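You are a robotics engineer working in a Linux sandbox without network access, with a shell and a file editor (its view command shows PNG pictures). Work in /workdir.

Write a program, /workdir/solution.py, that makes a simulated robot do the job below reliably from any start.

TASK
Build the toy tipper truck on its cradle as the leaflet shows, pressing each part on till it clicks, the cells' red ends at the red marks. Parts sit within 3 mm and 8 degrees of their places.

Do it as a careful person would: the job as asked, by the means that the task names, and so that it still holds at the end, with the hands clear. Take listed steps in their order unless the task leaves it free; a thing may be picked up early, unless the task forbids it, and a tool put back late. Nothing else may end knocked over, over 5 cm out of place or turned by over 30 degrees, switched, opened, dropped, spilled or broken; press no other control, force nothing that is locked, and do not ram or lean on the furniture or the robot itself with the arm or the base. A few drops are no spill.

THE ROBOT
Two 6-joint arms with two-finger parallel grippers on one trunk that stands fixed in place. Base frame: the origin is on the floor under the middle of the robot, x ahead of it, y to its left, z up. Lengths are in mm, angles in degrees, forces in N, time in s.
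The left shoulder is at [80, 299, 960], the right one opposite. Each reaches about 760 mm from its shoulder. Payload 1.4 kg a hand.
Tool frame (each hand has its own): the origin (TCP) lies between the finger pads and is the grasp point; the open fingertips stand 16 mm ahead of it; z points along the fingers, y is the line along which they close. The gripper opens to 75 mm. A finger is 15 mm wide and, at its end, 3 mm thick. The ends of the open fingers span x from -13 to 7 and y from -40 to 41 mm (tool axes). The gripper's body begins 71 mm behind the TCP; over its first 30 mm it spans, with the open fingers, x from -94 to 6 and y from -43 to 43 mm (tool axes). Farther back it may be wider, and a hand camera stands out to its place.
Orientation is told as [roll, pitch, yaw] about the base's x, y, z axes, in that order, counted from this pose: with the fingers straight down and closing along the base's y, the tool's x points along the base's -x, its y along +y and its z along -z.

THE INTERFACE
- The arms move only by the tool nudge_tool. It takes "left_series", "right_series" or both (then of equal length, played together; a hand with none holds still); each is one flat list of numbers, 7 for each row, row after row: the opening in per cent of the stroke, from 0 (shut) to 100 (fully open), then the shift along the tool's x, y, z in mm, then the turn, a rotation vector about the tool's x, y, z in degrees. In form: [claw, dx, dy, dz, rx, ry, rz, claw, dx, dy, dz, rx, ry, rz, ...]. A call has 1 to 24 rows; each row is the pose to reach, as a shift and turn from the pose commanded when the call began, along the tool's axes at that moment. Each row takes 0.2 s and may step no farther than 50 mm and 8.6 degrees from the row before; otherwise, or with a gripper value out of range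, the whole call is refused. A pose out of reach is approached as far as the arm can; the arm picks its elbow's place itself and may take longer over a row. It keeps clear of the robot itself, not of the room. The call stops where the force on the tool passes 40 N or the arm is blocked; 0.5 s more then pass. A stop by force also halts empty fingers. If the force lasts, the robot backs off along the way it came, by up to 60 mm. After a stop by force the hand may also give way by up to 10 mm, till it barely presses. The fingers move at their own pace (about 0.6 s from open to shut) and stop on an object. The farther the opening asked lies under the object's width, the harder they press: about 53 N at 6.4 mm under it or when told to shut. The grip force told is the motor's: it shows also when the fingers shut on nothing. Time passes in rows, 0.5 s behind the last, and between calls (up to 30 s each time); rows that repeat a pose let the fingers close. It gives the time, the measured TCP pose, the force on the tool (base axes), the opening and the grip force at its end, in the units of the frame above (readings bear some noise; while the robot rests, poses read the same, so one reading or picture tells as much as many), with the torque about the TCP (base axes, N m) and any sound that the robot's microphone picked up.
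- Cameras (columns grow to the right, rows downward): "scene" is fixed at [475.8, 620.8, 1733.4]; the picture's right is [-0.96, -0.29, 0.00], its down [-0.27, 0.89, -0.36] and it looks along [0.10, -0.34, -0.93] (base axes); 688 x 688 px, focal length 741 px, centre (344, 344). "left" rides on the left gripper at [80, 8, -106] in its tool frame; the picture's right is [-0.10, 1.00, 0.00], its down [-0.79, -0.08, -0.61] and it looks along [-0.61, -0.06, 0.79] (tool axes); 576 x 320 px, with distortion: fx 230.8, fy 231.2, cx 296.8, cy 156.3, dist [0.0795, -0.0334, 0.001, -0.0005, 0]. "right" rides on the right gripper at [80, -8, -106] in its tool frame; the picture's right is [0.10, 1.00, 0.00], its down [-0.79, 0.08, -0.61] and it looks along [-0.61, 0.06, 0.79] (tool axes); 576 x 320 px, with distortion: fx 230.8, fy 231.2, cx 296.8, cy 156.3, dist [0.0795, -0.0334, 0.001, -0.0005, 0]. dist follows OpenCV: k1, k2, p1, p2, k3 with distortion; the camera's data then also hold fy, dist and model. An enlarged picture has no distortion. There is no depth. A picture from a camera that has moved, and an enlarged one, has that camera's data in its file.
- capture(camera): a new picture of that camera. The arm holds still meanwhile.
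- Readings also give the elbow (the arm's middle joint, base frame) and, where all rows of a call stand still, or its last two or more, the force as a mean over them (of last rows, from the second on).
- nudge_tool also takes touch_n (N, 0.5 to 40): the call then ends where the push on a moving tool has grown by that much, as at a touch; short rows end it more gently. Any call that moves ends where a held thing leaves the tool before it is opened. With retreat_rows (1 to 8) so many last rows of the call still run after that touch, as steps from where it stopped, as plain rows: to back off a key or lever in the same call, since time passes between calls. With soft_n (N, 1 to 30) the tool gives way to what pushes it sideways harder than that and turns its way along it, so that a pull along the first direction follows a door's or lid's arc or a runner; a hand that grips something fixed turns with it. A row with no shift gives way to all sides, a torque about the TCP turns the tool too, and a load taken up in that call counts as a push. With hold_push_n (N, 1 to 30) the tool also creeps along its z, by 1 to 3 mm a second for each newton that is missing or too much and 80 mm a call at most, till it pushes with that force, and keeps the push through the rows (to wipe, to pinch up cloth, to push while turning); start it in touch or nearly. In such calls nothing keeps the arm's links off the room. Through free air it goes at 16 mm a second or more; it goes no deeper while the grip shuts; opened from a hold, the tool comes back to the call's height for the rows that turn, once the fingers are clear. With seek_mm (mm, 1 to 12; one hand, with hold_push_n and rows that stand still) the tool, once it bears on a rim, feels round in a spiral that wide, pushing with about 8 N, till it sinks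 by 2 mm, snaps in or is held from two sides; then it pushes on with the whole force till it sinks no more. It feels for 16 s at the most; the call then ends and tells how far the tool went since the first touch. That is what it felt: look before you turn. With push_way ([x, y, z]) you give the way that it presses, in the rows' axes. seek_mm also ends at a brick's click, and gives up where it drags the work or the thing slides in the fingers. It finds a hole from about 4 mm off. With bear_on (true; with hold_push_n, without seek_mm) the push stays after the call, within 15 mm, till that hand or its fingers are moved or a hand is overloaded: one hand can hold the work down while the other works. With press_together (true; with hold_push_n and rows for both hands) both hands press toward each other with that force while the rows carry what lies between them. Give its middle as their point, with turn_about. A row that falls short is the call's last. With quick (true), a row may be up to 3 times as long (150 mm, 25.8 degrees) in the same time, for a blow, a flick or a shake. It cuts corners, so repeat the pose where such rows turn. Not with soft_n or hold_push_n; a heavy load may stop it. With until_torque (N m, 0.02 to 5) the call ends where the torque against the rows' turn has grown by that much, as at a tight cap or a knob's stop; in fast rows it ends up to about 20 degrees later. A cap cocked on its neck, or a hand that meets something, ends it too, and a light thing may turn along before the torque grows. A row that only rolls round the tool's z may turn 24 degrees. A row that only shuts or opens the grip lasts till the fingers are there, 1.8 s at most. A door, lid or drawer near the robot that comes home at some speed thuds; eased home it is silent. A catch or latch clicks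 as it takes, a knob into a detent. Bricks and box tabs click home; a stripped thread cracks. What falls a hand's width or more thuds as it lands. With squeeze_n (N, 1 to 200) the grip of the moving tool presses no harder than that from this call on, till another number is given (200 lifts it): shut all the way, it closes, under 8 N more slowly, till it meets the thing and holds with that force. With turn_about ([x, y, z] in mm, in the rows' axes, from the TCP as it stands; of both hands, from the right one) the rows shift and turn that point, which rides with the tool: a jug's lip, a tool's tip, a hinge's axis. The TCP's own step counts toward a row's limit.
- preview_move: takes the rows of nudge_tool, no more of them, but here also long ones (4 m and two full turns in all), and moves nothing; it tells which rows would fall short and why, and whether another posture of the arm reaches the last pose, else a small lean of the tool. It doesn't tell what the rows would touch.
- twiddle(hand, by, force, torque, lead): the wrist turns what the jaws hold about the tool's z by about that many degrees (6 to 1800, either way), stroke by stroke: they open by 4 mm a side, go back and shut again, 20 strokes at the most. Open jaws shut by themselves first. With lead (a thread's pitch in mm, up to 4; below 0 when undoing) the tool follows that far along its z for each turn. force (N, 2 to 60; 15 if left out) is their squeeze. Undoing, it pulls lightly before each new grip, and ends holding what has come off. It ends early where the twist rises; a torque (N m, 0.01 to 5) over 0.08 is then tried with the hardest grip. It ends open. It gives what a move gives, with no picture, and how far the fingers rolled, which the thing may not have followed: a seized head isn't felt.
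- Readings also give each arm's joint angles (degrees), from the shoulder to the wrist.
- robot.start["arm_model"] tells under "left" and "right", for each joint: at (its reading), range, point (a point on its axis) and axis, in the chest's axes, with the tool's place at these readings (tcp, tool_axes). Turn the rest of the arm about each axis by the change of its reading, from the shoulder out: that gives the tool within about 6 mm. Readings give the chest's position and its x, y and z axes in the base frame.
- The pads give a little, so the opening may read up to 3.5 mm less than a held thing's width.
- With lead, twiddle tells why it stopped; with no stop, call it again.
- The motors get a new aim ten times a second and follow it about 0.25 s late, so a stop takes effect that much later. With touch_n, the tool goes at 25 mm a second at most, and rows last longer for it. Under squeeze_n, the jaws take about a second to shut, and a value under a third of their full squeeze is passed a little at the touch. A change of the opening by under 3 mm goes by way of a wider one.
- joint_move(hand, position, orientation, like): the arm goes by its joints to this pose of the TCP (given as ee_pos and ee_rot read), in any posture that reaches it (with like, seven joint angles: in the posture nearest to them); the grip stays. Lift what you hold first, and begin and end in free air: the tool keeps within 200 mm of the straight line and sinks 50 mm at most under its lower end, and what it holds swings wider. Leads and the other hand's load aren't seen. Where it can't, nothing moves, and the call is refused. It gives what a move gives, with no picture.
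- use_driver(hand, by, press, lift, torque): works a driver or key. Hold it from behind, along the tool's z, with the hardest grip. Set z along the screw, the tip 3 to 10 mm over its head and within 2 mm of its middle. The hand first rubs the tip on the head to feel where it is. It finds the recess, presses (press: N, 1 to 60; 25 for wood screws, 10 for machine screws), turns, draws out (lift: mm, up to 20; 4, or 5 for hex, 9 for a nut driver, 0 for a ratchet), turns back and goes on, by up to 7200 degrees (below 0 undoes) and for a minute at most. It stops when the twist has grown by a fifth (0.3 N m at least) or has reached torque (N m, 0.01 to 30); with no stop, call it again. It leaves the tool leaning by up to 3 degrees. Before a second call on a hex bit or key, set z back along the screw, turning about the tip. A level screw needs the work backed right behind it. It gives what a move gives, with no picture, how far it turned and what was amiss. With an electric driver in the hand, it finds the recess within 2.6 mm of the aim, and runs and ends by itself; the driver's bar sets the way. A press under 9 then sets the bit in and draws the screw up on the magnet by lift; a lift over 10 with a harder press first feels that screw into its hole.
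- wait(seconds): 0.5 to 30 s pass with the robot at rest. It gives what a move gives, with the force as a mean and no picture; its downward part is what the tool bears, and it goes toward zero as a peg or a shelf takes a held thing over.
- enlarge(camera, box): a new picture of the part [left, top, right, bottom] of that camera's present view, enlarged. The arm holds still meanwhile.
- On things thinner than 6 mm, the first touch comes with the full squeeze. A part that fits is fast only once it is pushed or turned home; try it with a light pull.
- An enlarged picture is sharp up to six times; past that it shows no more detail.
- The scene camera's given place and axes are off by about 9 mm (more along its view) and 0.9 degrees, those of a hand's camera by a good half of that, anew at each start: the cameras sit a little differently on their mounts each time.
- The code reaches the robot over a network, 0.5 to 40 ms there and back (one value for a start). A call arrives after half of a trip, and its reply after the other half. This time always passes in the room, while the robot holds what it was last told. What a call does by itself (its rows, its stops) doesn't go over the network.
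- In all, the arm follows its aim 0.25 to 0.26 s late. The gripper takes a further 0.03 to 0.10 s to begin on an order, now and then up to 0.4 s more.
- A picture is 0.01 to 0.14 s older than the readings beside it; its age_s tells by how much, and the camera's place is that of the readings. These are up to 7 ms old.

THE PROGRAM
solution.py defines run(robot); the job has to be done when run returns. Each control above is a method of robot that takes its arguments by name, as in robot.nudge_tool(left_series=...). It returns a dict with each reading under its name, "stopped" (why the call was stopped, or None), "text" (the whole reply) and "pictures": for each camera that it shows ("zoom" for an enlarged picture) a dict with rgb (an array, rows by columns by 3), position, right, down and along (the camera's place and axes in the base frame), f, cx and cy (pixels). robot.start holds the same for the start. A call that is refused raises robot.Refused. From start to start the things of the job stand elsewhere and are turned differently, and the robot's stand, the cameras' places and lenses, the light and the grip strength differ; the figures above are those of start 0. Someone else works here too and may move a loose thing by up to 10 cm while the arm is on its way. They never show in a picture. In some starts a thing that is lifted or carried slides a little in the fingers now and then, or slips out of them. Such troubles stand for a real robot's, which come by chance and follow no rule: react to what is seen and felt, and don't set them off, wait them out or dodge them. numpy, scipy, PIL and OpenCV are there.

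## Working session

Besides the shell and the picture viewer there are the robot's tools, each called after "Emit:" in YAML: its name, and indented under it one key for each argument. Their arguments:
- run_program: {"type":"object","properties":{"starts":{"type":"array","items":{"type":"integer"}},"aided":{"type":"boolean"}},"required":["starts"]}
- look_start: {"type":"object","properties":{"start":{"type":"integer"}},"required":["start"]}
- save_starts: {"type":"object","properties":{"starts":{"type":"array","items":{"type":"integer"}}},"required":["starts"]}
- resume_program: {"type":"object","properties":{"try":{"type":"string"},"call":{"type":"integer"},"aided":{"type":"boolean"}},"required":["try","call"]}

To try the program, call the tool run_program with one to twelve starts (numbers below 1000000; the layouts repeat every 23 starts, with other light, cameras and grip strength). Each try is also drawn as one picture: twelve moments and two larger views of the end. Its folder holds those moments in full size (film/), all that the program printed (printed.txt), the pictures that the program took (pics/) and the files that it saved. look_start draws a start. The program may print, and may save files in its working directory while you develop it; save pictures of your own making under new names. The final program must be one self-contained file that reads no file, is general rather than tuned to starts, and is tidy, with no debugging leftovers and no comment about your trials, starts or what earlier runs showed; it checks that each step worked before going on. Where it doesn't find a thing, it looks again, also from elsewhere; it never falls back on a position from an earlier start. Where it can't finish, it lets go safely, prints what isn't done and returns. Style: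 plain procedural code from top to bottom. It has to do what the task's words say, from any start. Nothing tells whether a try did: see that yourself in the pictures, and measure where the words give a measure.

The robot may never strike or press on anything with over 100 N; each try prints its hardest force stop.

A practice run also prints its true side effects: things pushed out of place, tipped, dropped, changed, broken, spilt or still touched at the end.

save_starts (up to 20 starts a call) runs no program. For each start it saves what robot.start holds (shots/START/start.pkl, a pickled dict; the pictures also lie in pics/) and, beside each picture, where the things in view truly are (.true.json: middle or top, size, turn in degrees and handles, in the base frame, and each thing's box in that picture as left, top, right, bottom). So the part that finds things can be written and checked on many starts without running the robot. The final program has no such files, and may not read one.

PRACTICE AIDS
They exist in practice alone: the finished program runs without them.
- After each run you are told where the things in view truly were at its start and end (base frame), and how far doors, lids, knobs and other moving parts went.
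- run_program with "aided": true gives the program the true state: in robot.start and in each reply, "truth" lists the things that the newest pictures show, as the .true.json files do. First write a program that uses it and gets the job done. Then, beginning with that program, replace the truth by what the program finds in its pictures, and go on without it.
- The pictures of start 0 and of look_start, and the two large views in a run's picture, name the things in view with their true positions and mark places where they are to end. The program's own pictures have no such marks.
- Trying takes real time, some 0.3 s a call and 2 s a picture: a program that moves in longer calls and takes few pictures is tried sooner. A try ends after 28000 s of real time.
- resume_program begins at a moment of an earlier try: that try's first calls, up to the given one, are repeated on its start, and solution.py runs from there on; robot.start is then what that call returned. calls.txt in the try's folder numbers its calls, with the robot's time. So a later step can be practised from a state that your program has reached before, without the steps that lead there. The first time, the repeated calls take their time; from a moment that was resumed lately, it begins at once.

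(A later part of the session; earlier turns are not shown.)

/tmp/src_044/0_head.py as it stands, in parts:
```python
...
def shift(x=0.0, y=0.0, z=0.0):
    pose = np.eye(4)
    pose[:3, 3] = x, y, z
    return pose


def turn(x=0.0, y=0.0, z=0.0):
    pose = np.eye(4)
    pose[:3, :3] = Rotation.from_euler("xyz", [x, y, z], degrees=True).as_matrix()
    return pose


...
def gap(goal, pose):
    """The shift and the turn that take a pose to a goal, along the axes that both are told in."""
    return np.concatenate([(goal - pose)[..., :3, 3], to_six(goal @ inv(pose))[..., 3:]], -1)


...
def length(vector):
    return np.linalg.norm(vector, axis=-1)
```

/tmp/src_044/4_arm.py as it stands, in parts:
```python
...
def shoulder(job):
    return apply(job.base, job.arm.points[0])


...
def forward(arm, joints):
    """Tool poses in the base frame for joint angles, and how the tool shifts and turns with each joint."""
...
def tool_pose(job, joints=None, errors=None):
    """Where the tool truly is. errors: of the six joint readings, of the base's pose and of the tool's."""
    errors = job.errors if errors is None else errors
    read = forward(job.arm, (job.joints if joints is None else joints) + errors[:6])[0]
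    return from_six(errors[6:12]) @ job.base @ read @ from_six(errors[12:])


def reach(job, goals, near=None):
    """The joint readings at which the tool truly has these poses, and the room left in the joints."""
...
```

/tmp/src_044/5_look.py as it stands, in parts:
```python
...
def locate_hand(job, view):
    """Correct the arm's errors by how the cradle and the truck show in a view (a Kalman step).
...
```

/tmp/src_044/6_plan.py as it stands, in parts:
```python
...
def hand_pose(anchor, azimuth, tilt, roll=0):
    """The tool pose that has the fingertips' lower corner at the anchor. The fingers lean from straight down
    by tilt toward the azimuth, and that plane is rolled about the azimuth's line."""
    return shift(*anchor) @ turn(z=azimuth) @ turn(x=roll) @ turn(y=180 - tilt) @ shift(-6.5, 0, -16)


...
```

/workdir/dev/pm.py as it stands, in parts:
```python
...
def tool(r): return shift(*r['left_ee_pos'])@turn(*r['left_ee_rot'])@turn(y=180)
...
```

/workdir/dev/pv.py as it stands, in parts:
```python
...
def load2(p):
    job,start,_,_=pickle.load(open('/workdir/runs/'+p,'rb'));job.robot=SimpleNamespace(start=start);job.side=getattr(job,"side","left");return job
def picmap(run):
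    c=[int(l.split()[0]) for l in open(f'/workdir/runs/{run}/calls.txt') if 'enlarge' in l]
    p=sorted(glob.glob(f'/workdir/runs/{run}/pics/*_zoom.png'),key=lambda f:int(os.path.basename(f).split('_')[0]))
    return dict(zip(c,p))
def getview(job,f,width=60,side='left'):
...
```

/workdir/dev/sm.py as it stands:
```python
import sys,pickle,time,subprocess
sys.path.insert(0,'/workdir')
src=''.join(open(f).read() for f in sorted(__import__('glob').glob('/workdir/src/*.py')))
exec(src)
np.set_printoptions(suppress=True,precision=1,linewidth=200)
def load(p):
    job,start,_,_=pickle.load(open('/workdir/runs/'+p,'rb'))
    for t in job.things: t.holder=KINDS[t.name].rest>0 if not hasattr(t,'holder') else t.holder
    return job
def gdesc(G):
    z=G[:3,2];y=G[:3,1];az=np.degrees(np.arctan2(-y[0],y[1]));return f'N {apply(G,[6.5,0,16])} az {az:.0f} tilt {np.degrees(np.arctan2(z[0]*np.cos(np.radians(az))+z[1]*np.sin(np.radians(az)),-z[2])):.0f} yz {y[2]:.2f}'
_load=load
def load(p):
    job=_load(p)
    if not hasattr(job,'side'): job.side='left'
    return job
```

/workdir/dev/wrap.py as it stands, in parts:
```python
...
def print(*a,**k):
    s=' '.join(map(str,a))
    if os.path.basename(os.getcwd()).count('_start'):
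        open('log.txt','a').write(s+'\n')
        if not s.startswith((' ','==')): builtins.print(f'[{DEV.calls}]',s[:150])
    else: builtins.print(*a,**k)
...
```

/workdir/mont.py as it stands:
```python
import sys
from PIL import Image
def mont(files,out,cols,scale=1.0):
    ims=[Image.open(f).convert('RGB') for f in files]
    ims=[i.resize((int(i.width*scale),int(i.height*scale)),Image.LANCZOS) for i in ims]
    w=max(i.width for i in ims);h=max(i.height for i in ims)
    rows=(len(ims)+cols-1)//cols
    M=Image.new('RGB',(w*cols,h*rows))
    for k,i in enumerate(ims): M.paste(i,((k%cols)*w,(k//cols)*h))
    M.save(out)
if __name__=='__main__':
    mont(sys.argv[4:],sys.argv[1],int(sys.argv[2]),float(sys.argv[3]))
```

```bash
cd /workdir; sed -n '/CK seek221/,$p' runs/044_start73/log.txt | cut -c1-240 | sed -n 1,130p
```

```text
== CK seek221 call 221 clock 333.9 real 594
 choose_grip[221] gearbox at [ -25.6 -146.8   11.6] h -47 up [0. 0. 1.]: N [ 3.  -0.  12.5] az 180 tilt 52 lie None 
  o080 locate share 0.62 n 514 d [-3.6  3.  -1.3 -0.4  0.   0.3] 0.4s
  o081 locate share 0.27 n 345 d [-12.8  11.    1.5   0.1   0.5   0.6] 0.2s
  o082 locate share 0.65 n 495 d [ 1.5  1.6 -2.8  0.  -0.  -0.2] 0.7s
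  o083 locate share 0.50 n 272 d [-13.   16.4  -2.6  -0.    0.1   1.1] 0.2s
  o084 locate share 0.65 n 494 d [ 0.1 -0.1 -3.  -0.1  0.   0.1] 0.3s
  o085 locate share 0.51 n 272 d [-14.5  14.7  -2.8  -0.1   0.3   1.5] 0.2s
 grasp[236] True width 24.9 in hand [-1.1  0.  -0.1 -0.  -0.1 -0. ] q [  0.2  38.7 123.2 -27.8  88.9  -1.8] 38s
  o086 locate share 0.71 n 615 d [ 0.  -0.1 -0.2 -0.  -0.1 -0.2] 0.3s
  o087 locate share 0.70 n 607 d [ 0.1 -0.2 -0.2 -0.  -0.1 -0.2] 0.9s
  o088 locate_hand share 0.40 n 615 d [-0.5  3.4  1.4  0.6  0.2 -0.1] 0.3s
  o089 locate_hand share 0.43 n 616 d [-1.   3.8  1.2  0.2  0.2 -0.1] 0.3s
  o090 locate_truck share 0.40 n 576 d [ 0.   0.1 -0.   0.   0.   0. ] 0.2s
  o091 locate share 0.53 n 440 d [ 0.2  0.   0.   0.1  0.  -0.1] 0.5s
  o092 locate share 0.53 n 440 d [ 0.5  0.   0.   0.1 -0.  -0.2] 0.3s
  o093 locate_hand share 0.46 n 1049 d [-0.2  0.1 -0.1 -0.1  0.1  0. ] 0.4s
  o094 locate_truck share 0.46 n 977 d [-0.   0.1 -0.   0.   0.   0.1] 0.2s
  o095 locate share 0.53 n 432 d [ 0.3  0.   0.   0.  -0.  -0.1] 0.2s
  o096 locate share 0.54 n 437 d [ 0.8  0.   0.1  0.1 -0.1 -0.2] 0.3s
  o097 locate_hand share 0.45 n 1144 d [ 1.5  3.1  0.6  0.3  0.1 -0.3] 0.3s
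  o098 locate_truck share 0.45 n 1067 d [-0.   0.  -0.  -0.  -0.  -0.1] 0.3s
  o099 locate share 0.53 n 383 d [-0.2 -0.  -0.  -0.1 -0.1  0.2] 0.2s
  o100 locate share 0.53 n 383 d [-0.7 -0.  -0.1 -0.1 -0.1  0.3] 0.3s
  o101 locate_hand share 0.49 n 1128 d [-0.2  0.4 -0.8  0.  -0.  -0. ] 0.3s
  o102 locate_truck share 0.47 n 1052 d [-0.1  0.   0.   0.   0.   0. ] 0.2s
  o103 locate share 0.48 n 516 d [-0.  0.  0.  0.  0.  0.] 0.2s
  o104 locate share 0.48 n 516 d [-0.  -0.   0.   0.   0.   0.1] 0.3s
  o105 locate_hand share 0.13 n 1285 d [ 1.6  0.1 -2.7 -0.2 -0.2 -0.1] 0.6s
  o106 locate_hand share 0.53 n 1301 d [-2.5  4.3  5.6  0.5  0.3 -0.1] 0.5s
  o107 locate_truck share 0.54 n 1233 d [ 0.1 -0.1  0.   0.   0.   0. ] 0.3s
  o108 locate share 0.59 n 520 d [ 0.1 -0.  -0.1 -0.  -0.   0. ] 0.3s
  o109 locate share 0.59 n 522 d [ 0.1 -0.1 -0.  -0.  -0.   0.1] 0.3s
  o110 locate_hand share 0.45 n 1336 d [-0.5  1.2  0.1  0.1  0.1  0.1] 0.3s
  o111 locate_truck share 0.49 n 1253 d [-0.1  0.1 -0.   0.   0.   0.2] 0.2s
 offer[266] 28 calls aside [0. 0. 0.] miss [-1.6  2.5 -0.9  0.1  0.   0.2] q [ 17.3  71.7  33.7  47.7 133.7  47.9] 91s
 go_in[267] off [-0.6  0.7  5.5] 
 press[268] F [ 0.   0.  -3.3] off [ 2.6 -2.3 -7.5 -1.  -0.9 -0.2] 
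 press[269] F [ 0.   0.  -6.6] off [-1.   4.9  6.2  1.2  0.2 -0.2] 
 press[270] F [  0.   0. -11.] off [ 2.5 -1.4 -5.4 -0.7 -0.9 -0.2] 
 press[271] F [  0.    0.  -15.4] off [-0.8  4.4 13.9  1.7  0.6 -0.1] 
 press_home[271] clicked False 
  o112 locate share 0.36 n 317 d [-0.2  0.1  0.1  0.   0.3  0.1] 0.2s
  o113 locate share 0.35 n 318 d [ 0.1  0.1  0.1  0.1  0.4 -0. ] 0.3s
  o114 how_far_out share 0.53 n 915 d [-0.4 -0.6  7.3  0.1 -0.2 -0.2] 0.4s
 how_far_out[272] 9.0 
  o115 locate share 0.67 n 617 d [ 0.1 -0.  -0.   0.  -0.3 -0.2] 0.5s
  o116 locate share 0.67 n 619 d [ 0.3  0.   0.   0.1 -0.3 -0.2] 0.5s
 go_in[282] off [ 1.  -0.7  1.3] 
 press[283] F [ 0.  0. -2.] off [ 0.8 -0.9  1.1 -0.2  0.1  0.1] 
 set_down[286] (0, 0) tool N [  65.4 -211.1   57.5] az -180 tilt 52 39s
 choose_grip[286] gearbox at [  75.2 -213.2   11.6] h 0 up [0. 0. 1.]: N [-1.   0.  12.5] az 180 tilt 56 lie None 
  o117 locate share 0.67 n 548 d [ 0.9 -0.1  2.3 -2.2 -0.7 -0.2] 0.5s
  o118 locate share 0.61 n 466 d [ 0.7 -0.   0.4 -0.1 -0.   0.1] 0.4s
  o119 locate share 0.59 n 466 d [-0.1  0.1  0.2 -0.  -0.   0.2] 0.9s
 grasp[300] True width 24.8 in hand [-0.3  0.  -1.2 -0.   0.1 -0. ] q [ 19.5  30.6 137.2 -15.  137.7  47.8] 28s
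  o120 locate share 0.67 n 580 d [-0.2 -0.   0.  -0.2  0.  -0.1] 0.5s
  o121 locate share 0.65 n 581 d [-0.4  0.   0.  -0.2  0.1 -0.1] 0.8s
  o122 locate_hand share 0.08 n 657 d [-0.9  0.2  2.3  0.2  0.1  0.1] 0.4s
  o123 locate_hand share 0.13 n 654 d [-2.2  3.7 12.5  1.3  0.6 -0.1] 0.4s
gearbox: the truck doesn't show as it should
  o124 locate_hand share 0.11 n 539 d [-0.6 -1.1 -0.3 -0.2 -0.   0.1] 0.3s
  o125 locate_hand share 0.13 n 504 d [-6.8 -5.  -4.8  0.5 -0.8  0.7] 0.3s
gearbox: the truck doesn't show as it should
  o126 locate_hand share 0.14 n 546 d [ 0.4 -1.4 -0.3 -0.4 -0.1 -0. ] 0.8s
  o127 locate_hand share 0.12 n 840 d [-7.7  2.9 31.9  2.4  2.   0.7] 0.4s
gearbox: the truck doesn't show as it should
  o128 locate share 0.64 n 580 d [-0.2  0.1 -0.   0.  -0.   0. ] 0.4s
  o129 locate share 0.64 n 579 d [-0.4  0.1 -0.1  0.  -0.  -0. ] 0.7s
 go_in[326] off [-0.5  0.3  0.6] 
 press[327] F [ 0.  0. -2.] off [-1.5 -0.7  0.7  0.2  0.4  0.3] 
 set_down[330] (0, 0) tool N [  59.4 -210.3   55.7] az -180 tilt 57 26s
 choose_grip[330] gearbox at [  75.2 -213.2   11.6] h 0 up [0. 0. 1.]: N [-1.   0.  12.5] az 180 tilt 56 lie None 
  o130 locate share 0.61 n 538 d [-2.1  1.   2.2 -2.2 -0.6  0.3] 0.4s
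  o131 locate share 0.61 n 480 d [ 0.3 -0.8  0.5 -0.2 -0.2 -0.1] 0.3s
  o132 locate share 0.58 n 467 d [0.4 0.3 0.3 0.2 0.1 0. ] 0.6s
 grasp[345] True width 24.6 in hand [-1.2  0.  -1.3 -0.  -0.1 -0. ] q [ 19.1  31.  136.3 -14.  137.7  47.6] 26s
  o133 locate share 0.63 n 579 d [ 0.1 -0.  -0.2  0.2  0.2  0.2] 0.2s
  o134 locate share 0.64 n 579 d [ 0.2 -0.1 -0.2  0.2  0.2  0.2] 0.3s
  o135 locate_hand share 0.09 n 672 d [-0.5 -0.4  0.7 -0.1  0.3  0.1] 0.7s
  o136 locate_hand share 0.10 n 670 d [-9.  -0.2  9.7  2.9 -0.   1.3] 0.3s
gearbox: the truck doesn't show as it should
  o137 locate_hand share 0.14 n 551 d [ 0.  -1.8 -0.9 -0.3 -0.2  0.1] 1.1s
  o138 locate_hand share 0.15 n 874 d [-6.9 10.4 34.   4.5  2.   0.4] 0.5s
gearbox: the truck doesn't show as it should
  o139 locate_hand share 0.13 n 662 d [-2.2  1.6 11.3  0.7  0.6  0. ] 0.6s
  o140 locate_hand share 0.14 n 708 d [-2.6  1.2 15.1  0.9  1.8  0.7] 0.4s
gearbox: the truck doesn't show as it should
  o141 locate share 0.65 n 578 d [-0.1  0.  -0.   0.1 -0.1  0. ] 0.4s
  o142 locate share 0.65 n 578 d [-0.2 -0.  -0.   0.2 -0.1  0.1] 0.4s
 go_in[372] off [ 1.3 -1.6  0.6] 
 press[373] F [ 0.  0. -2.] off [ 0.3 -2.3  0.3 -0.7  0.1  0.2] 
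 set_down[376] (0, 0) tool N [  61.7 -211.2   56.2] az 180 tilt 56 30s
 choose_grip[376] gearbox at [  75.2 -213.2   11.6] h 0 up [0. 0. 1.]: N [-1.   0.  12.5] az 180 tilt 56 lie None 
  o143 locate share 0.65 n 550 d [-0.8 -2.2  2.3 -2.2 -0.6  0.2] 0.4s
  o144 locate share 0.58 n 473 d [ 1.5  0.7  0.3 -0.1 -0.2 -0.3] 0.4s
 grasp[385] True width 25.1 in hand [ 1.2  0.  -0.7 -0.   0.4 -0. ] q [ 19.2  30.3 137.4 -15.1 137.9  47.6] 13s
  o145 locate share 0.66 n 588 d [ 0.2 -0.  -0.1 -0.3 -0.1 -0.2] 0.2s
  o146 locate share 0.66 n 578 d [ 0.5 -0.  -0.  -0.3 -0.1 -0.2] 0.4s
  o147 locate share 0.67 n 591 d [ 0. -0.  0. -0. -0.  0.] 0.3s
  o148 locate share 0.68 n 589 d [ 0.  -0.   0.  -0.  -0.   0.1] 0.5s
 go_in[393] off [-0.5 -0.1  1.1] 
 press[394] F [ 0.  0. -2.] off [-0.2  0.   1.   0.2  0.1 -0.1] 
 set_down[397] (0, 0) tool N [  57.6 -209.9   57.3] az -180 tilt 56 19s
 choose_grip[397] gearbox at [  75.2 -213.2   11.6] h 0 up [0. 0. 1.]: N [-1.   0.  12.5] az 180 tilt 56 lie None 
  o149 locate share 0.65 n 537 d [-1.   0.5  2.3 -2.2 -0.7 -0.1] 0.4s
  o150 locate share 0.60 n 455 d [ 0.3 -0.1  0.4 -0.1 -0.1 -0.2] 0.4s
 grasp[407] True width 24.8 in hand [ 0.5  0.   0.9 -0.   0.3  0. ] q [ 19.5  30.4 136.6 -13.9 138.1  47.9] 16s
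  o151 locate share 0.65 n 580 d [-0.  -0.  -0.1 -0.1  0.1  0. ] 0.2s
  o152 locate share 0.65 n 581 d [-0.  -0.  -0.1 -0.1  0.1  0.1] 0.3s
  o153 locate_hand share 0.10 n 669 d [-7.6  1.6 14.6  2.2  1.   1. ] 0.5s
  o154 locate_hand share 0.23 n 689 d [-3.2 14.7 35.4  3.9  1.  -1.8] 0.4s
gearbox: the truck doesn't show as it should
  o155 locate_hand share 0.14 n 611 d [-6.6 -6.7  2.6 -0.5  0.3  1. ] 0.5s
  o156 locate_hand share 0.19 n 854 d [-2.8  8.2 29.7  3.1  1.3  0.2] 0.4s
gearbox: the truck doesn't show as it should
  o157 locate_hand share 0.14 n 655 d [-3.7  1.8 12.8  1.   0.7  0.1] 0.5s
  o158 locate_hand share 0.13 n 662 d [-6.   1.4 13.2  1.   1.6  0.7] 0.3s
gearbox: the truck doesn't show as it should
  o159 locate share 0.64 n 586 d [-0.1  0.   0.  -0.  -0.   0. ] 0.2s
  o160 locate share 0.64 n 589 d [-0.2 -0.  -0.  -0.  -0.   0.1] 0.3s
 go_in[434] off [ 1.5 -0.6  0.8] 
 press[435] F [ 0.  0. -2.] off [ 0.9 -1.1  0.7  0.   0.1  0. ] 
 set_down[438] (0, 0) tool N [  62.8 -212.    56.2] az -180 tilt 56 30s
 choose_grip[438] gearbox at [  75.2 -213.2   11.6] h 0 up [0. 0. 1.]: N [-1.   0.  12.5] az 180 tilt 56 lie None 
  o161 locate share 0.63 n 538 d [-0.5 -1.   2.  -2.2 -0.6  0.1] 0.4s
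  o162 locate share 0.59 n 459 d [ 1.1  0.   0.4 -0.  -0.2 -0.4] 0.4s
 grasp[448] True width 24.9 in hand [ 0.9  0.  -0.2 -0.   0.3 -0. ] q [ 19.4  30.4 136.8 -14.  138.   48.1] 15s
  o163 locate share 0.64 n 585 d [ 0.4  0.  -0.1 -0.2  0.  -0. ] 0.2s
  o164 locate share 0.65 n 587 d [ 0.7  0.  -0.  -0.2  0.  -0.1] 0.4s
```

```bash
cd /workdir; cat > /tmp/g1.py <<'EOF'
exec(open('/workdir/dev/pv.py').read())
for run in sorted(glob.glob('/workdir/runs/044_*')):
    r=os.path.basename(run);job=load2(r+'/ck_axle1.pkl') if os.path.exists(run+'/ck_axle1.pkl') else load2(r+'/ck_chassis1.pkl')
    print(r,int(r.split('start')[1])%23,'shoulder',shoulder(job),'err',job.errors[:12])
EOF
python3 /tmp/g1.py; for r in runs/044_*; do echo $r; awk '/choose_grip/{n=$2; g=$0} /offer\[/{ if(n=="gearbox"||n=="bed"){print "   ", n, substr(g,index(g,": N")), substr($0,1,130)}}' $r/log.txt; done
```

```text
044_start16 16 shoulder [ 300.7 -504.2  159.8] err [  0.3  -0.7   1.1   1.3   0.4  -0.4 -10.9  41.9   9.7  -0.1   0.1  -0.1]
044_start18 18 shoulder [ 297.1 -483.3  164.2] err [ -1.3  -0.1   1.5   1.2  -0.8  -3.  -10.5  22.1  11.7  -0.    0.    0.8]
044_start20 20 shoulder [ 284.1 -473.6  164.7] err [-0.6  0.6  0.6 -1.6 -0.8 -4.  13.8  1.4 14.2 -0.   0.1  0.5]
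044_start21 21 shoulder [ 297.6 -494.4  166.9] err [-0.8 -0.3  1.9  0.3 -0.6 -1.1 -9.4 30.9 10.  -0.1  0.2  0.8]
044_start57 11 shoulder [ 307.6 -482.1  178.9] err [ -0.3   0.3   0.6   1.8  -1.6  -3.8 -22.2  17.6  -3.4  -0.2   0.3   0.5]
044_start59 13 shoulder [ 297.2 -470.   164.3] err [ -0.7   0.1   0.8   0.7  -0.4  -1.  -10.2   2.3  10.3  -0.   -0.    0.7]
044_start61 15 shoulder [ 280.6 -486.2  169.1] err [-0.1  0.2  0.3 -1.8  0.2  1.8 18.1 10.9  5.9 -0.1  0.3  0.2]
044_start69 0 shoulder [ 286.6 -471.9  167.1] err [ 0.1  0.1  1.6 -2.  -0.3 -1.3 10.6  2.  11.5 -0.   0.2  0.1]
044_start70 1 shoulder [ 282.4 -447.3  172. ] err [ -0.6   1.1   0.2   1.5  -0.9  -2.    8.1 -16.    8.4   0.1   0.    0.3]
044_start72 3 shoulder [ 292.3 -474.2  185.2] err [ -0.1   0.3   0.7   0.1  -1.2   1.8  -3.3   3.2 -10.1  -0.    0.1   0.2]
044_start73 4 shoulder [ 292.9 -469.   165.4] err [ -0.3   2.6  -4.2  -4.    0.3   1.3  25.4 -26.4  11.   -0.1   0.5  -0.2]
044_start74 5 shoulder [ 300.3 -465.3  176.8] err [-0.4  0.3  1.  -0.3  0.4  2.4 -8.  -2.8  0.6  0.   0.2  0.2]
runs/044_start16
runs/044_start18
    gearbox : N [-1.   0.  12.5] az 180 tilt 48 lie None   offer[188] 9 calls aside [0. 0. 0.] miss [0.4 0.  1.6 0.  0.1 0. ] q [ 17.   59.   57.3  33.6 132.   53.6] 29s
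    bed : N [ 0. -0. 14.] az 180 tilt 46 lie None   offer[568] 12 calls aside [0. 0. 0.] miss [-0.9  0.8  2.8  0.3  0.3  0.1] q [ 19.7  54.7  58.8  40.4 131.1  57.4] 52s
runs/044_start20
    gearbox : N [-1.   0.  12.5] az 180 tilt 48 lie None   offer[203] 13 calls aside [0. 0. 0.] miss [-0.2 -0.4  0.9 -0.2 -0.1  0.1] q [ 16.4  63.   49.8  39.5 131.1  53.3] 43s
    bed : N [ 0.  0. 14.] az 180 tilt 50 lie None   offer[619] 13 calls aside [0. 0. 0.] miss [-1.   0.5  3.3 -0.   0.2  0.1] q [ 20.   56.1  58.8  38.9 133.8  57.1] 64s
runs/044_start21
    gearbox : N [-1.   0.  12.5] az 180 tilt 48 lie None   offer[193] 10 calls aside [0. 0. 0.] miss [-0.1  0.5 -0.1  0.1  0.4 -0. ] q [ 16.7  60.4  54.5  36.  131.4  52.2] 35s
    bed : N [ 0. -0. 14.] az 180 tilt 46 lie None   offer[580] 14 calls aside [0. 0. 0.] miss [ 0.1 -0.3  2.  -0.3  0.1 -0.1] q [ 19.3  54.9  58.3  40.1 130.   54.7] 64s
runs/044_start57
    gearbox : N [-1.   0.  12.5] az 180 tilt 48 lie None   offer[227] 22 calls aside [0. 0. 0.] miss [-0.8 -1.  -0.5 -0.   0.3 -0. ] q [ 17.2  58.5  57.4  34.  132.3  55.8] 76s
    bed : N [ 0. -0. 14.] az 180 tilt 46 lie None   offer[646] 13 calls aside [0. 0. 0.] miss [-0.2 -0.1  1.3  0.1  0.2  0.1] q [ 19.7  54.5  58.2  40.9 131.6  59.9] 48s
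runs/044_start59
    gearbox : N [-1.   0.  12.5] az 180 tilt 48 lie None   offer[209] 13 calls aside [0. 0. 0.] miss [-0.6  0.6  2.   0.3  0.3  0.2] q [ 16.8  60.   55.4  35.4 131.3  51.4] 46s
    bed : N [ 0. -0. 14.] az 180 tilt 46 lie None   offer[617] 14 calls aside [0. 0. 0.] miss [-0.8  0.2  0.3  0.1  0.4 -0. ] q [ 19.2  55.4  57.   41.7 130.1  54.6] 49s
runs/044_start61
    gearbox : N [-1.   0.  12.5] az 180 tilt 48 lie None   offer[194] 17 calls aside [0. 0. 0.] miss [ 0.6 -1.1 -0.5 -0.1  0.1  0.9] q [ 16.3  64.   48.1  40.6 130.3  47.5] 60s
    bed : N [ 0.  0. 14.] az 180 tilt 54 lie None   offer[633] 26 calls aside [0. 0. 0.] miss [ 0.1  0.1 -0.   0.1  0.2  0.1] q [ 20.9  55.3  61.5  34.3 136.9  49.4] 109s
runs/044_start69
    gearbox : N [-1.   0.  12.5] az 180 tilt 48 lie None   offer[181] 12 calls aside [0. 0. 0.] miss [0.2 0.8 2.7 0.3 0.4 0.4] q [ 16.6  62.7  50.9  39.3 131.4  52.3] 46s
runs/044_start70
    gearbox : N [-1.   0.  12.5] az 180 tilt 48 lie None   offer[189] 13 calls aside [0. 0. 0.] miss [-0.2  0.1 -1.9 -0.2  0.1  0.2] q [ 17.3  58.7  56.6  35.  132.1  53.3] 48s
    bed : N [ 0. -0. 14.] az 180 tilt 46 lie None   offer[598] 12 calls aside [0. 0. 0.] miss [-0.5  0.3  0.3  0.   0.1 -0.2] q [ 19.8  54.5  58.4  40.6 131.3  56.8] 45s
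runs/044_start72
    gearbox : N [-1.   0.  12.5] az 180 tilt 44 lie None   offer[182] 14 calls aside [0. 0. 0.] miss [ 0.5 -0.3 -1.1  0.3  0.   0.1] q [ 16.3  64.5  44.5  45.5 128.9  50.9] 53s
    bed : N [ 0.  0. 14.] az 180 tilt 50 lie None   offer[584] 12 calls aside [0. 0. 0.] miss [-0.  -0.1 -0.9 -0.1  0.   0.3] q [ 21.   54.5  60.4  37.7 135.4  52.4] 53s
runs/044_start73
    gearbox : N [ 3.  -0.  12.5] az 180 tilt 52 lie None   offer[266] 28 calls aside [0. 0. 0.] miss [-1.6  2.5 -0.9  0.1  0.   0.2] q [ 17.3  71.7  33.7  47.7 133.7  47.9] 91s
runs/044_start74
    gearbox : N [-1.   0.  12.5] az 180 tilt 48 lie None   offer[187] 14 calls aside [0. 0. 0.] miss [-0.9 -0.4 -0.  -0.1  0.   0.1] q [ 16.9  61.8  51.5  39.  131.4  49.6] 51s
    bed : N [ 0.  0. 14.] az 180 tilt 50 lie None   offer[567] 12 calls aside [0. 0. 0.] miss [-0.3 -0.3  0.7 -0.1  0.1 -0. ] q [ 20.4  55.6  58.6  39.2 134.2  52.4] 51s
```

```bash
cd /workdir; cat m.sh; ./m.sh 044_start73 3 0.75 o104 o106 o110 o112 o114 o115 o117 o120 o123
```

```text
#!/bin/bash
# m.sh RUN cols scale files...
r=$1;c=$2;s=$3;shift 3;fs=();for f in "$@"; do fs+=($(ls /workdir/runs/$r/$f*.jpg)); done
python3 /workdir/mont.py /workdir/v/a.png $c $s "${fs[@]}"
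```

View /workdir/v/a.png

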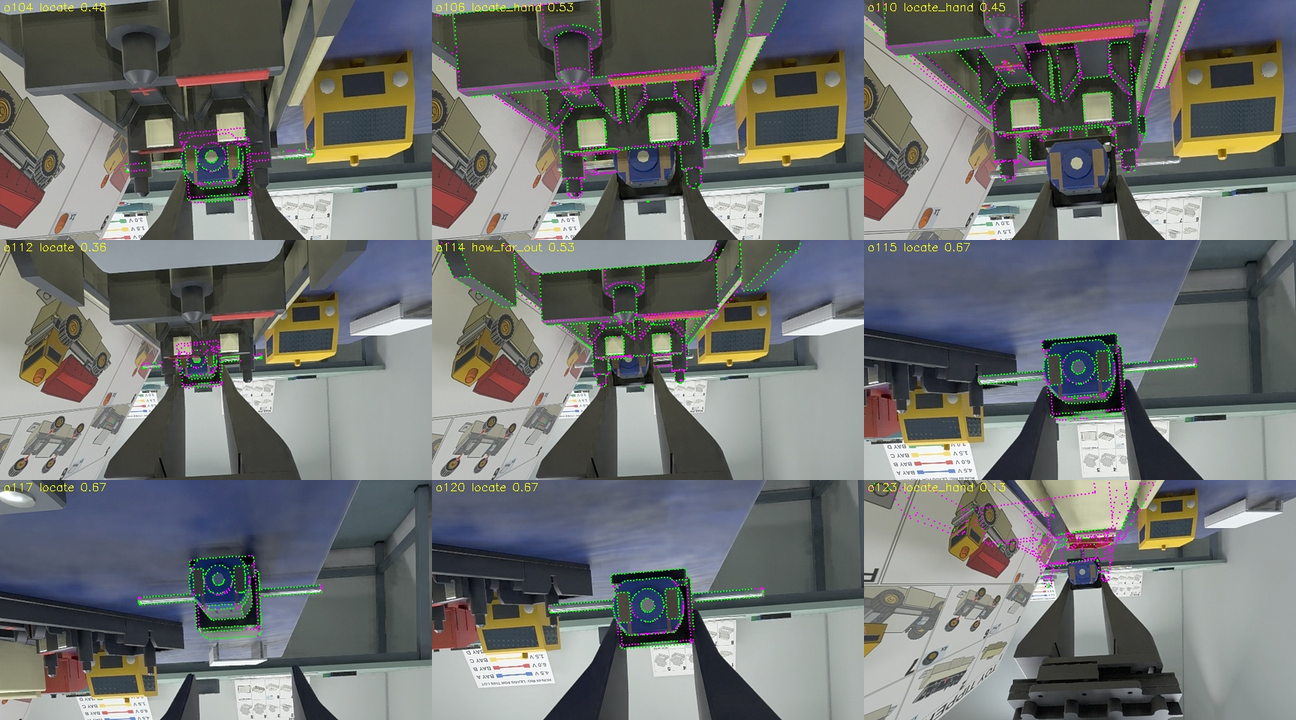

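```bash
cd /workdir; cat > /tmp/g2.py <<'EOF'
exec(open('/workdir/dev/pv.py').read())
WB0=shift(601,175.8,748)@turn(z=-135)
for run in sorted(glob.glob('/workdir/runs/044_*')):
    r=os.path.basename(run)
    f=[x for x in ('ck_gearbox1.pkl','ck_seek221.pkl') if os.path.exists(run+'/'+x)]
    if not f: continue
    job=load2(r+'/'+f[0])
    G=turn(z=180)@hand_pose((1,0,12.5),0,48)
    goal=shift(-62,0,43+15)@G
    q,room=reach(job,goal)
    read=forward(job.arm,q)[0];true=WB0@goal
    print(r,int(r.split('start')[1])%23,'q',q,'read-true',gap(read,true),'tcp-chest',job.arm.points[0],'len',length(np.diff(job.arm.points,axis=0)), length(job.arm.tool[:3,3]-job.arm.points[-2]))
print(job.arm.limits)
EOF
python3 /tmp/g2.py; for r in runs/03[5-9]_start4; do echo $r;  awk '/choose_grip/{n=$2; g=$0} /offer\[|press\[|go_in|how_far/{ if(n=="gearbox"){print "   ", substr(g,index(g,": N")), substr($0,1,130)}}' $r/log.txt | head -24; done
```

```text
044_start18 18 q [ 16.8  57.9  59.   32.1 131.4  53.2] read-true [ 0.1 -3.2  5.3 -1.6 -4.3  1.5] tcp-chest [ 59.9 300.1 919. ] len [ 45.5 264.  252.3  83.9  53. ] 186.08839297495155
044_start20 20 q [ 16.4  61.9  51.8  38.1 131.4  54. ] read-true [ 2.6  0.1 -1.5 -1.1 -2.   2.4] tcp-chest [ 59.9 300.1 919.1] len [ 45.5 264.  252.2  83.9  53. ] 186.04445705260883
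044_start21 21 q [ 16.7  59.   57.   33.5 131.1  51.2] read-true [ 0.6 -1.9  2.9 -0.6 -2.6  0.2] tcp-chest [ 60.  300.1 919.2] len [ 45.5 264.  252.3  83.9  52.9] 186.02419197512984
044_start57 11 q [ 17.   58.1  58.2  32.9 132.5  55.1] read-true [ 1.2 -3.2  7.7 -1.7 -5.3  3.1] tcp-chest [ 60.1 300.1 919.2] len [ 45.5 264.  252.2  83.9  53. ] 186.005403147328
044_start59 13 q [ 16.7  59.2  56.6  34.1 131.3  51.3] read-true [ 0.3 -1.6  3.3 -0.4 -2.5  0.3] tcp-chest [ 60.  299.9 919.1] len [ 45.5 264.  252.2  83.9  53. ] 186.05646992244044
044_start61 15 q [ 16.2  63.3  49.3  40.1 130.3  48.6] read-true [ 1.   2.2 -4.4  1.   1.9 -1.5] tcp-chest [ 60.  300.1 919.2] len [ 45.5 264.  252.2  83.9  53. ] 186.01682719582126
044_start69 0 q [ 16.6  62.4  50.5  39.6 131.2  51.9] read-true [ 1.2 -0.6 -1.  -0.  -0.3  0.8] tcp-chest [ 60.1 300.1 919.1] len [ 45.5 264.  252.2  83.9  53. ] 186.0872376064517
044_start70 1 q [ 17.2  58.   58.7  32.4 132.   52.4] read-true [-0.9 -5.5  5.9 -0.7 -3.9  0.8] tcp-chest [ 59.9 300.  919.1] len [ 45.5 264.1 252.2  84.   52.9] 185.9749714343304
044_start72 3 q [ 17.1  60.7  53.5  36.8 132.3  49.5] read-true [-0.7 -2.7  3.5  1.8 -0.6 -0.9] tcp-chest [ 59.9 299.9 919.1] len [ 45.5 264.  252.2  83.9  52.9] 186.04142011928423
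044_start73 4 q [ 15.5  78.2  21.7  59.3 129.8  48.7] read-true [  2.4   7.8 -22.2   2.2   8.3  -0.9] tcp-chest [ 59.9 299.9 919.1] len [ 45.5 264.  252.2  83.9  53. ] 186.04475268063865
044_start74 5 q [ 16.5  60.9  53.3  36.9 130.6  48.4] read-true [-0.6 -0.5  0.4  1.   0.5 -1.8] tcp-chest [ 59.9 299.8 919.1] len [ 45.5 264.  252.2  83.9  53. ] 186.08398641473687
[[-148.  -88.    2.  -88.    2. -118.]
 [ 173.  118.  175.   88.  178.  118.]]
runs/035_start4
runs/036_start4
runs/037_start4
runs/038_start4
runs/039_start4
     choose_grip[151] gearbox at [ -29.2 -208.7   11.6] h 82 up [-0.  0. -1.]: W N [ -31.7 -227.5   12.7] az 82 tilt 48 lie (0, 180)   go_in[174] off [ 1.1 -0.4 -0.8] 
     choose_grip[151] gearbox at [ -29.2 -208.7   11.6] h 82 up [-0.  0. -1.]: W N [ -31.7 -227.5   12.7] az 82 tilt 48 lie (0, 180)   press[175] F [ 0.  0. -2.] off [ 1.1 -1.  -0.9  0.   0.1  0.1] read [ 0.  -0.3  3.1] 
     choose_grip[178] gearbox at [  77.  -213.8   11.6] h -156 up [-0.  0. -1.]: W N [  90.6 -207.8   22. ] az -156 tilt -39 lie (0, -90)   go_in[200] off [-0.8 -0.9  0.2] 
     choose_grip[178] gearbox at [  77.  -213.8   11.6] h -156 up [-0.  0. -1.]: W N [  90.6 -207.8   22. ] az -156 tilt -39 lie (0, -90)   press[201] F [ 0.  0. -2.] off [-1.4 -1.2  0.  -0.3 -0.1 -0. ] read [0.3 0.6 2.8] 
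     choose_grip[204] gearbox at [  77.  -213.8   24. ] h 24 up [1. 0. 0.]: W N [  76.9 -213.9   18.7] az -156 tilt -36 lie (0, 0)   go_in[225] off [ 1.9 -0.3 -1.4] 
     choose_grip[204] gearbox at [  77.  -213.8   24. ] h 24 up [1. 0. 0.]: W N [  76.9 -213.9   18.7] az -156 tilt -36 lie (0, 0)   press[226] F [ 0.  0. -2.] off [ 1.9 -0.6 -1.5 -0.  -0.1 -0. ] read [ 0.1 -0.8  2.6] 
    : N [ 3.  -0.  12.5] az 180 tilt 52 lie None   go_in[249] off [-2.9  1.8  4. ] 
    : N [ 3.  -0.  12.5] az 180 tilt 52 lie None   press[250] F [ 0.  0. -2.] off [-3.6  1.4  3.8  0.4  1.4  0.4] read [-0.5 -0.6  3.4] 
    : N [ 3.  -0.  12.5] az 180 tilt 52 lie None   go_in[286] off [-10.8   5.   13.6] 
    : N [ 3.  -0.  12.5] az 180 tilt 52 lie None   press[287] F [ 0.  0. -2.] off [-11.    5.   13.4   0.8   3.8   0.9] read [ 1.3 -1.3 13.7] 
     choose_grip[311] gearbox at [  54.6 -209.2   11.6] h 3 up [-0.  0. -1.]: W N [  49.2 -209.5   12. ] az -177 tilt 54 lie (0, -90)   go_in[331] off [ 1.1 -0.4 -2.1] 
     choose_grip[311] gearbox at [  54.6 -209.2   11.6] h 3 up [-0.  0. -1.]: W N [  49.2 -209.5   12. ] az -177 tilt 54 lie (0, -90)   press[332] F [ 0.  0. -2.] off [-1.  -1.8 -6.  -0.3  0.6 -0.1] read [1.8 0.2 2.8] 
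```

```bash
cd /workdir; cat > /tmp/g3.py <<'EOF'
exec(open('/workdir/dev/pv.py').read())
WB0=shift(601,175.8,748)@turn(z=-135)
run='044_start73';pm=picmap(run)
for ck,lo,hi,w in (('ck_ready.pkl',25,50,75),('ck_axle1.pkl',108,155,29),('ck_seek221.pkl',237,273,25)):
    job=load2(run+'/'+ck);job.held=None
    if lo==108: job.things[2].fitted=False;job.things[2].lost=True
    for t in job.things:
        if t.name=='gearbox': t.lost=True
    for k in sorted(pm):
        if lo<=k<=hi:
            im=Image.open(pm[k])
            if im.size[0]==im.size[1]: continue
            v=getview(job,pm[k],w)
            ok=locate_hand(job,v)
            if ok:
                locate_hand(job,v)
                read=forward(job.arm,job.joints)[0];true=WB0@tool_pose(job)
                print(k,'q',job.joints,'W',tool_pose(job)[:3,3],'read-true',gap(read,true),flush=True)
EOF
python3 /tmp/g3.py; sed -n 237,275p runs/044_start73/calls.txt | cut -c1-60 | tr '\n' ';'
```

```text
37 q [12.1 41.4 61.2 63.1 88.1 -7.9] W [ 47.3 -77.8 178.6] read-true [ 1.4  5.7 -7.3  0.9  5.6 -1.5]
40 q [  7.   42.9  78.4  38.1  58.1 -47.3] W [ 43.2 -44.3 112. ] read-true [  3.8   3.2 -10.4   0.4   5.2  -1.3]
43 q [ 10.5  59.8  40.2  61.4  83.  -14.4] W [  6.4 -25.6 126.7] read-true [ 6.8  3.1 -7.2  0.7  5.4 -1.5]
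46 q [ 16.4  53.7  52.8  59.5 119.1  55.2] W [ 10.1 -37.4 129.4] read-true [ 3.1  5.5 -8.6  1.7  6.1 -1.3]
109 q [ -5.3  22.1 128.3  14.5  59.4 -53.6] W [  74.4 -219.2   50.1] read-true [ -0.9  -1.8 -10.2  -0.6   5.1  -1.2]
114 q [ 24.9  62.4  42.3  67.2 122.7  64.5] W [73.8  1.5 98.4] read-true [ 5.7  8.9 -4.   2.2  5.8 -1.2]
115 q [ 25.   62.5  42.2  67.3 122.6  64.5] W [73.6  1.4 98.3] read-true [ 5.5  8.6 -4.2  2.1  5.8 -1.2]
119 q [ 24.6  61.9  47.   62.9 122.3  64. ] W [69.9 -0.6 82.8] read-true [ 3.7  7.3 -4.8  2.2  5.9 -1.4]
124 q [ 24.8  61.8  47.   62.8 122.3  63.7] W [70.6  0.2 83.5] read-true [ 3.5  7.1 -5.   2.2  5.9 -1.4]
135 q [ 24.8  63.7  40.   68.8 122.1  64.1] W [73.5  1.6 96.4] read-true [ 5.4  9.  -4.   2.3  5.9 -1.3]
136 q [ 24.8  63.7  40.1  68.8 122.1  64.1] W [73.7  1.5 96.5] read-true [ 5.5  9.1 -4.   2.2  6.  -1.5]
140 q [ 24.5  62.6  45.9  63.4 122.3  63.9] W [68.5  0.2 82. ] read-true [ 3.2  7.5 -5.2  2.3  6.1 -1.7]
143 q [ 24.7  61.4  47.9  62.3 121.9  63.6] W [71.3 -0.  82.5] read-true [ 2.8  7.6 -4.9  2.3  6.1 -1.7]
152 q [ 24.9  53.5  59.4  53.9 123.   63.6] W [ 70.6  -1.9 103.5] read-true [ 2.7  8.  -7.5  2.2  5.7 -1.5]
153 q [ 24.9  53.5  59.4  53.8 123.   63.6] W [ 70.6  -1.8 103.7] read-true [ 2.7  8.  -7.6  2.3  5.7 -1.5]
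238 q [  0.2  34.  123.3 -23.8  88.8  -1.8] W [ -26.8 -143.2   52.2] read-true [  3.    0.3 -21.1   0.6   5.7  -1.1]
243 q [ 16.9  70.   35.2  50.6 133.5  48. ] W [-48.   -5.   95.1] read-true [12.2  4.1 -9.5  1.7  5.8 -1.1]
244 q [ 16.9  70.   35.2  50.6 133.5  48. ] W [-48.   -5.1  95.1] read-true [12.2  4.1 -9.6  1.7  5.8 -1. ]
249 q [ 16.9  70.5  36.6  47.5 133.8  48.2] W [-52.2  -3.6  88.1] read-true [ 13.    1.1 -10.9   1.5   5.7  -1.3]
256 q [ 17.3  71.9  35.4  47.5 133.4  48.2] W [-48.4  -0.3  79.1] read-true [14.   0.6 -9.9  1.4  5.5 -1.3]
260 q [ 17.3  71.3  36.1  46.6 133.6  48.4] W [-48.3  -2.7  77.7] read-true [17.7 -0.5 -5.5  0.9  4.6 -1.2]
266 q [ 17.3  71.5  34.   47.6 133.6  47.9] W [-48.7  -1.5  85.4] read-true [19.8 -0.8 -4.4  0.7  4.1 -1.2]
272 q [ 17.4  73.1  32.   46.9 133.4  48.4] W [-50.8   5.7  75.9] read-true [19.3 -1.1  0.6  0.7  4.6 -1.3]
237 366.8 s nudge_tool;238 366.9 s enlarge;239 368.8 s nudge_tool;240 373.3 s nudge_tool;241 374.7 s nudge_tool;242 375.4 s joint_move;243 375.4 s enlarge;244 376.4 s enlarge;245 379.5 s nudge_tool;246 381.5 s nudge_tool;247 383.4 s nudge_tool;248 385.4 s nudge_tool;249 385.4 s enlarge;250 388.8 s nudge_tool;251 391.0 s nudge_tool;252 393.1 s nudge_tool;253 395.2 s nudge_tool;254 397.4 s nudge_tool;255 399.5 s nudge_tool;256 399.6 s enlarge;257 402.9 s nudge_tool;258 404.9 s nudge_tool;259 406.8 s nudge_tool;260 406.8 s enlarge;261 410.7 s nudge_tool;262 412.5 s nudge_tool;263 414.2 s nudge_tool;264 415.9 s nudge_tool;265 417.7 s nudge_tool;266 417.7 s enlarge;267 420.2 s nudge_tool;268 421.0 s nudge_tool;269 421.8 s nudge_tool;270 422.5 s nudge_tool;271 423.4 s nudge_tool;272 423.5 s enlarge;273 425.9 s nudge_tool;274 428.1 s nudge_tool;275 432.6 s nudge_tool;
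```

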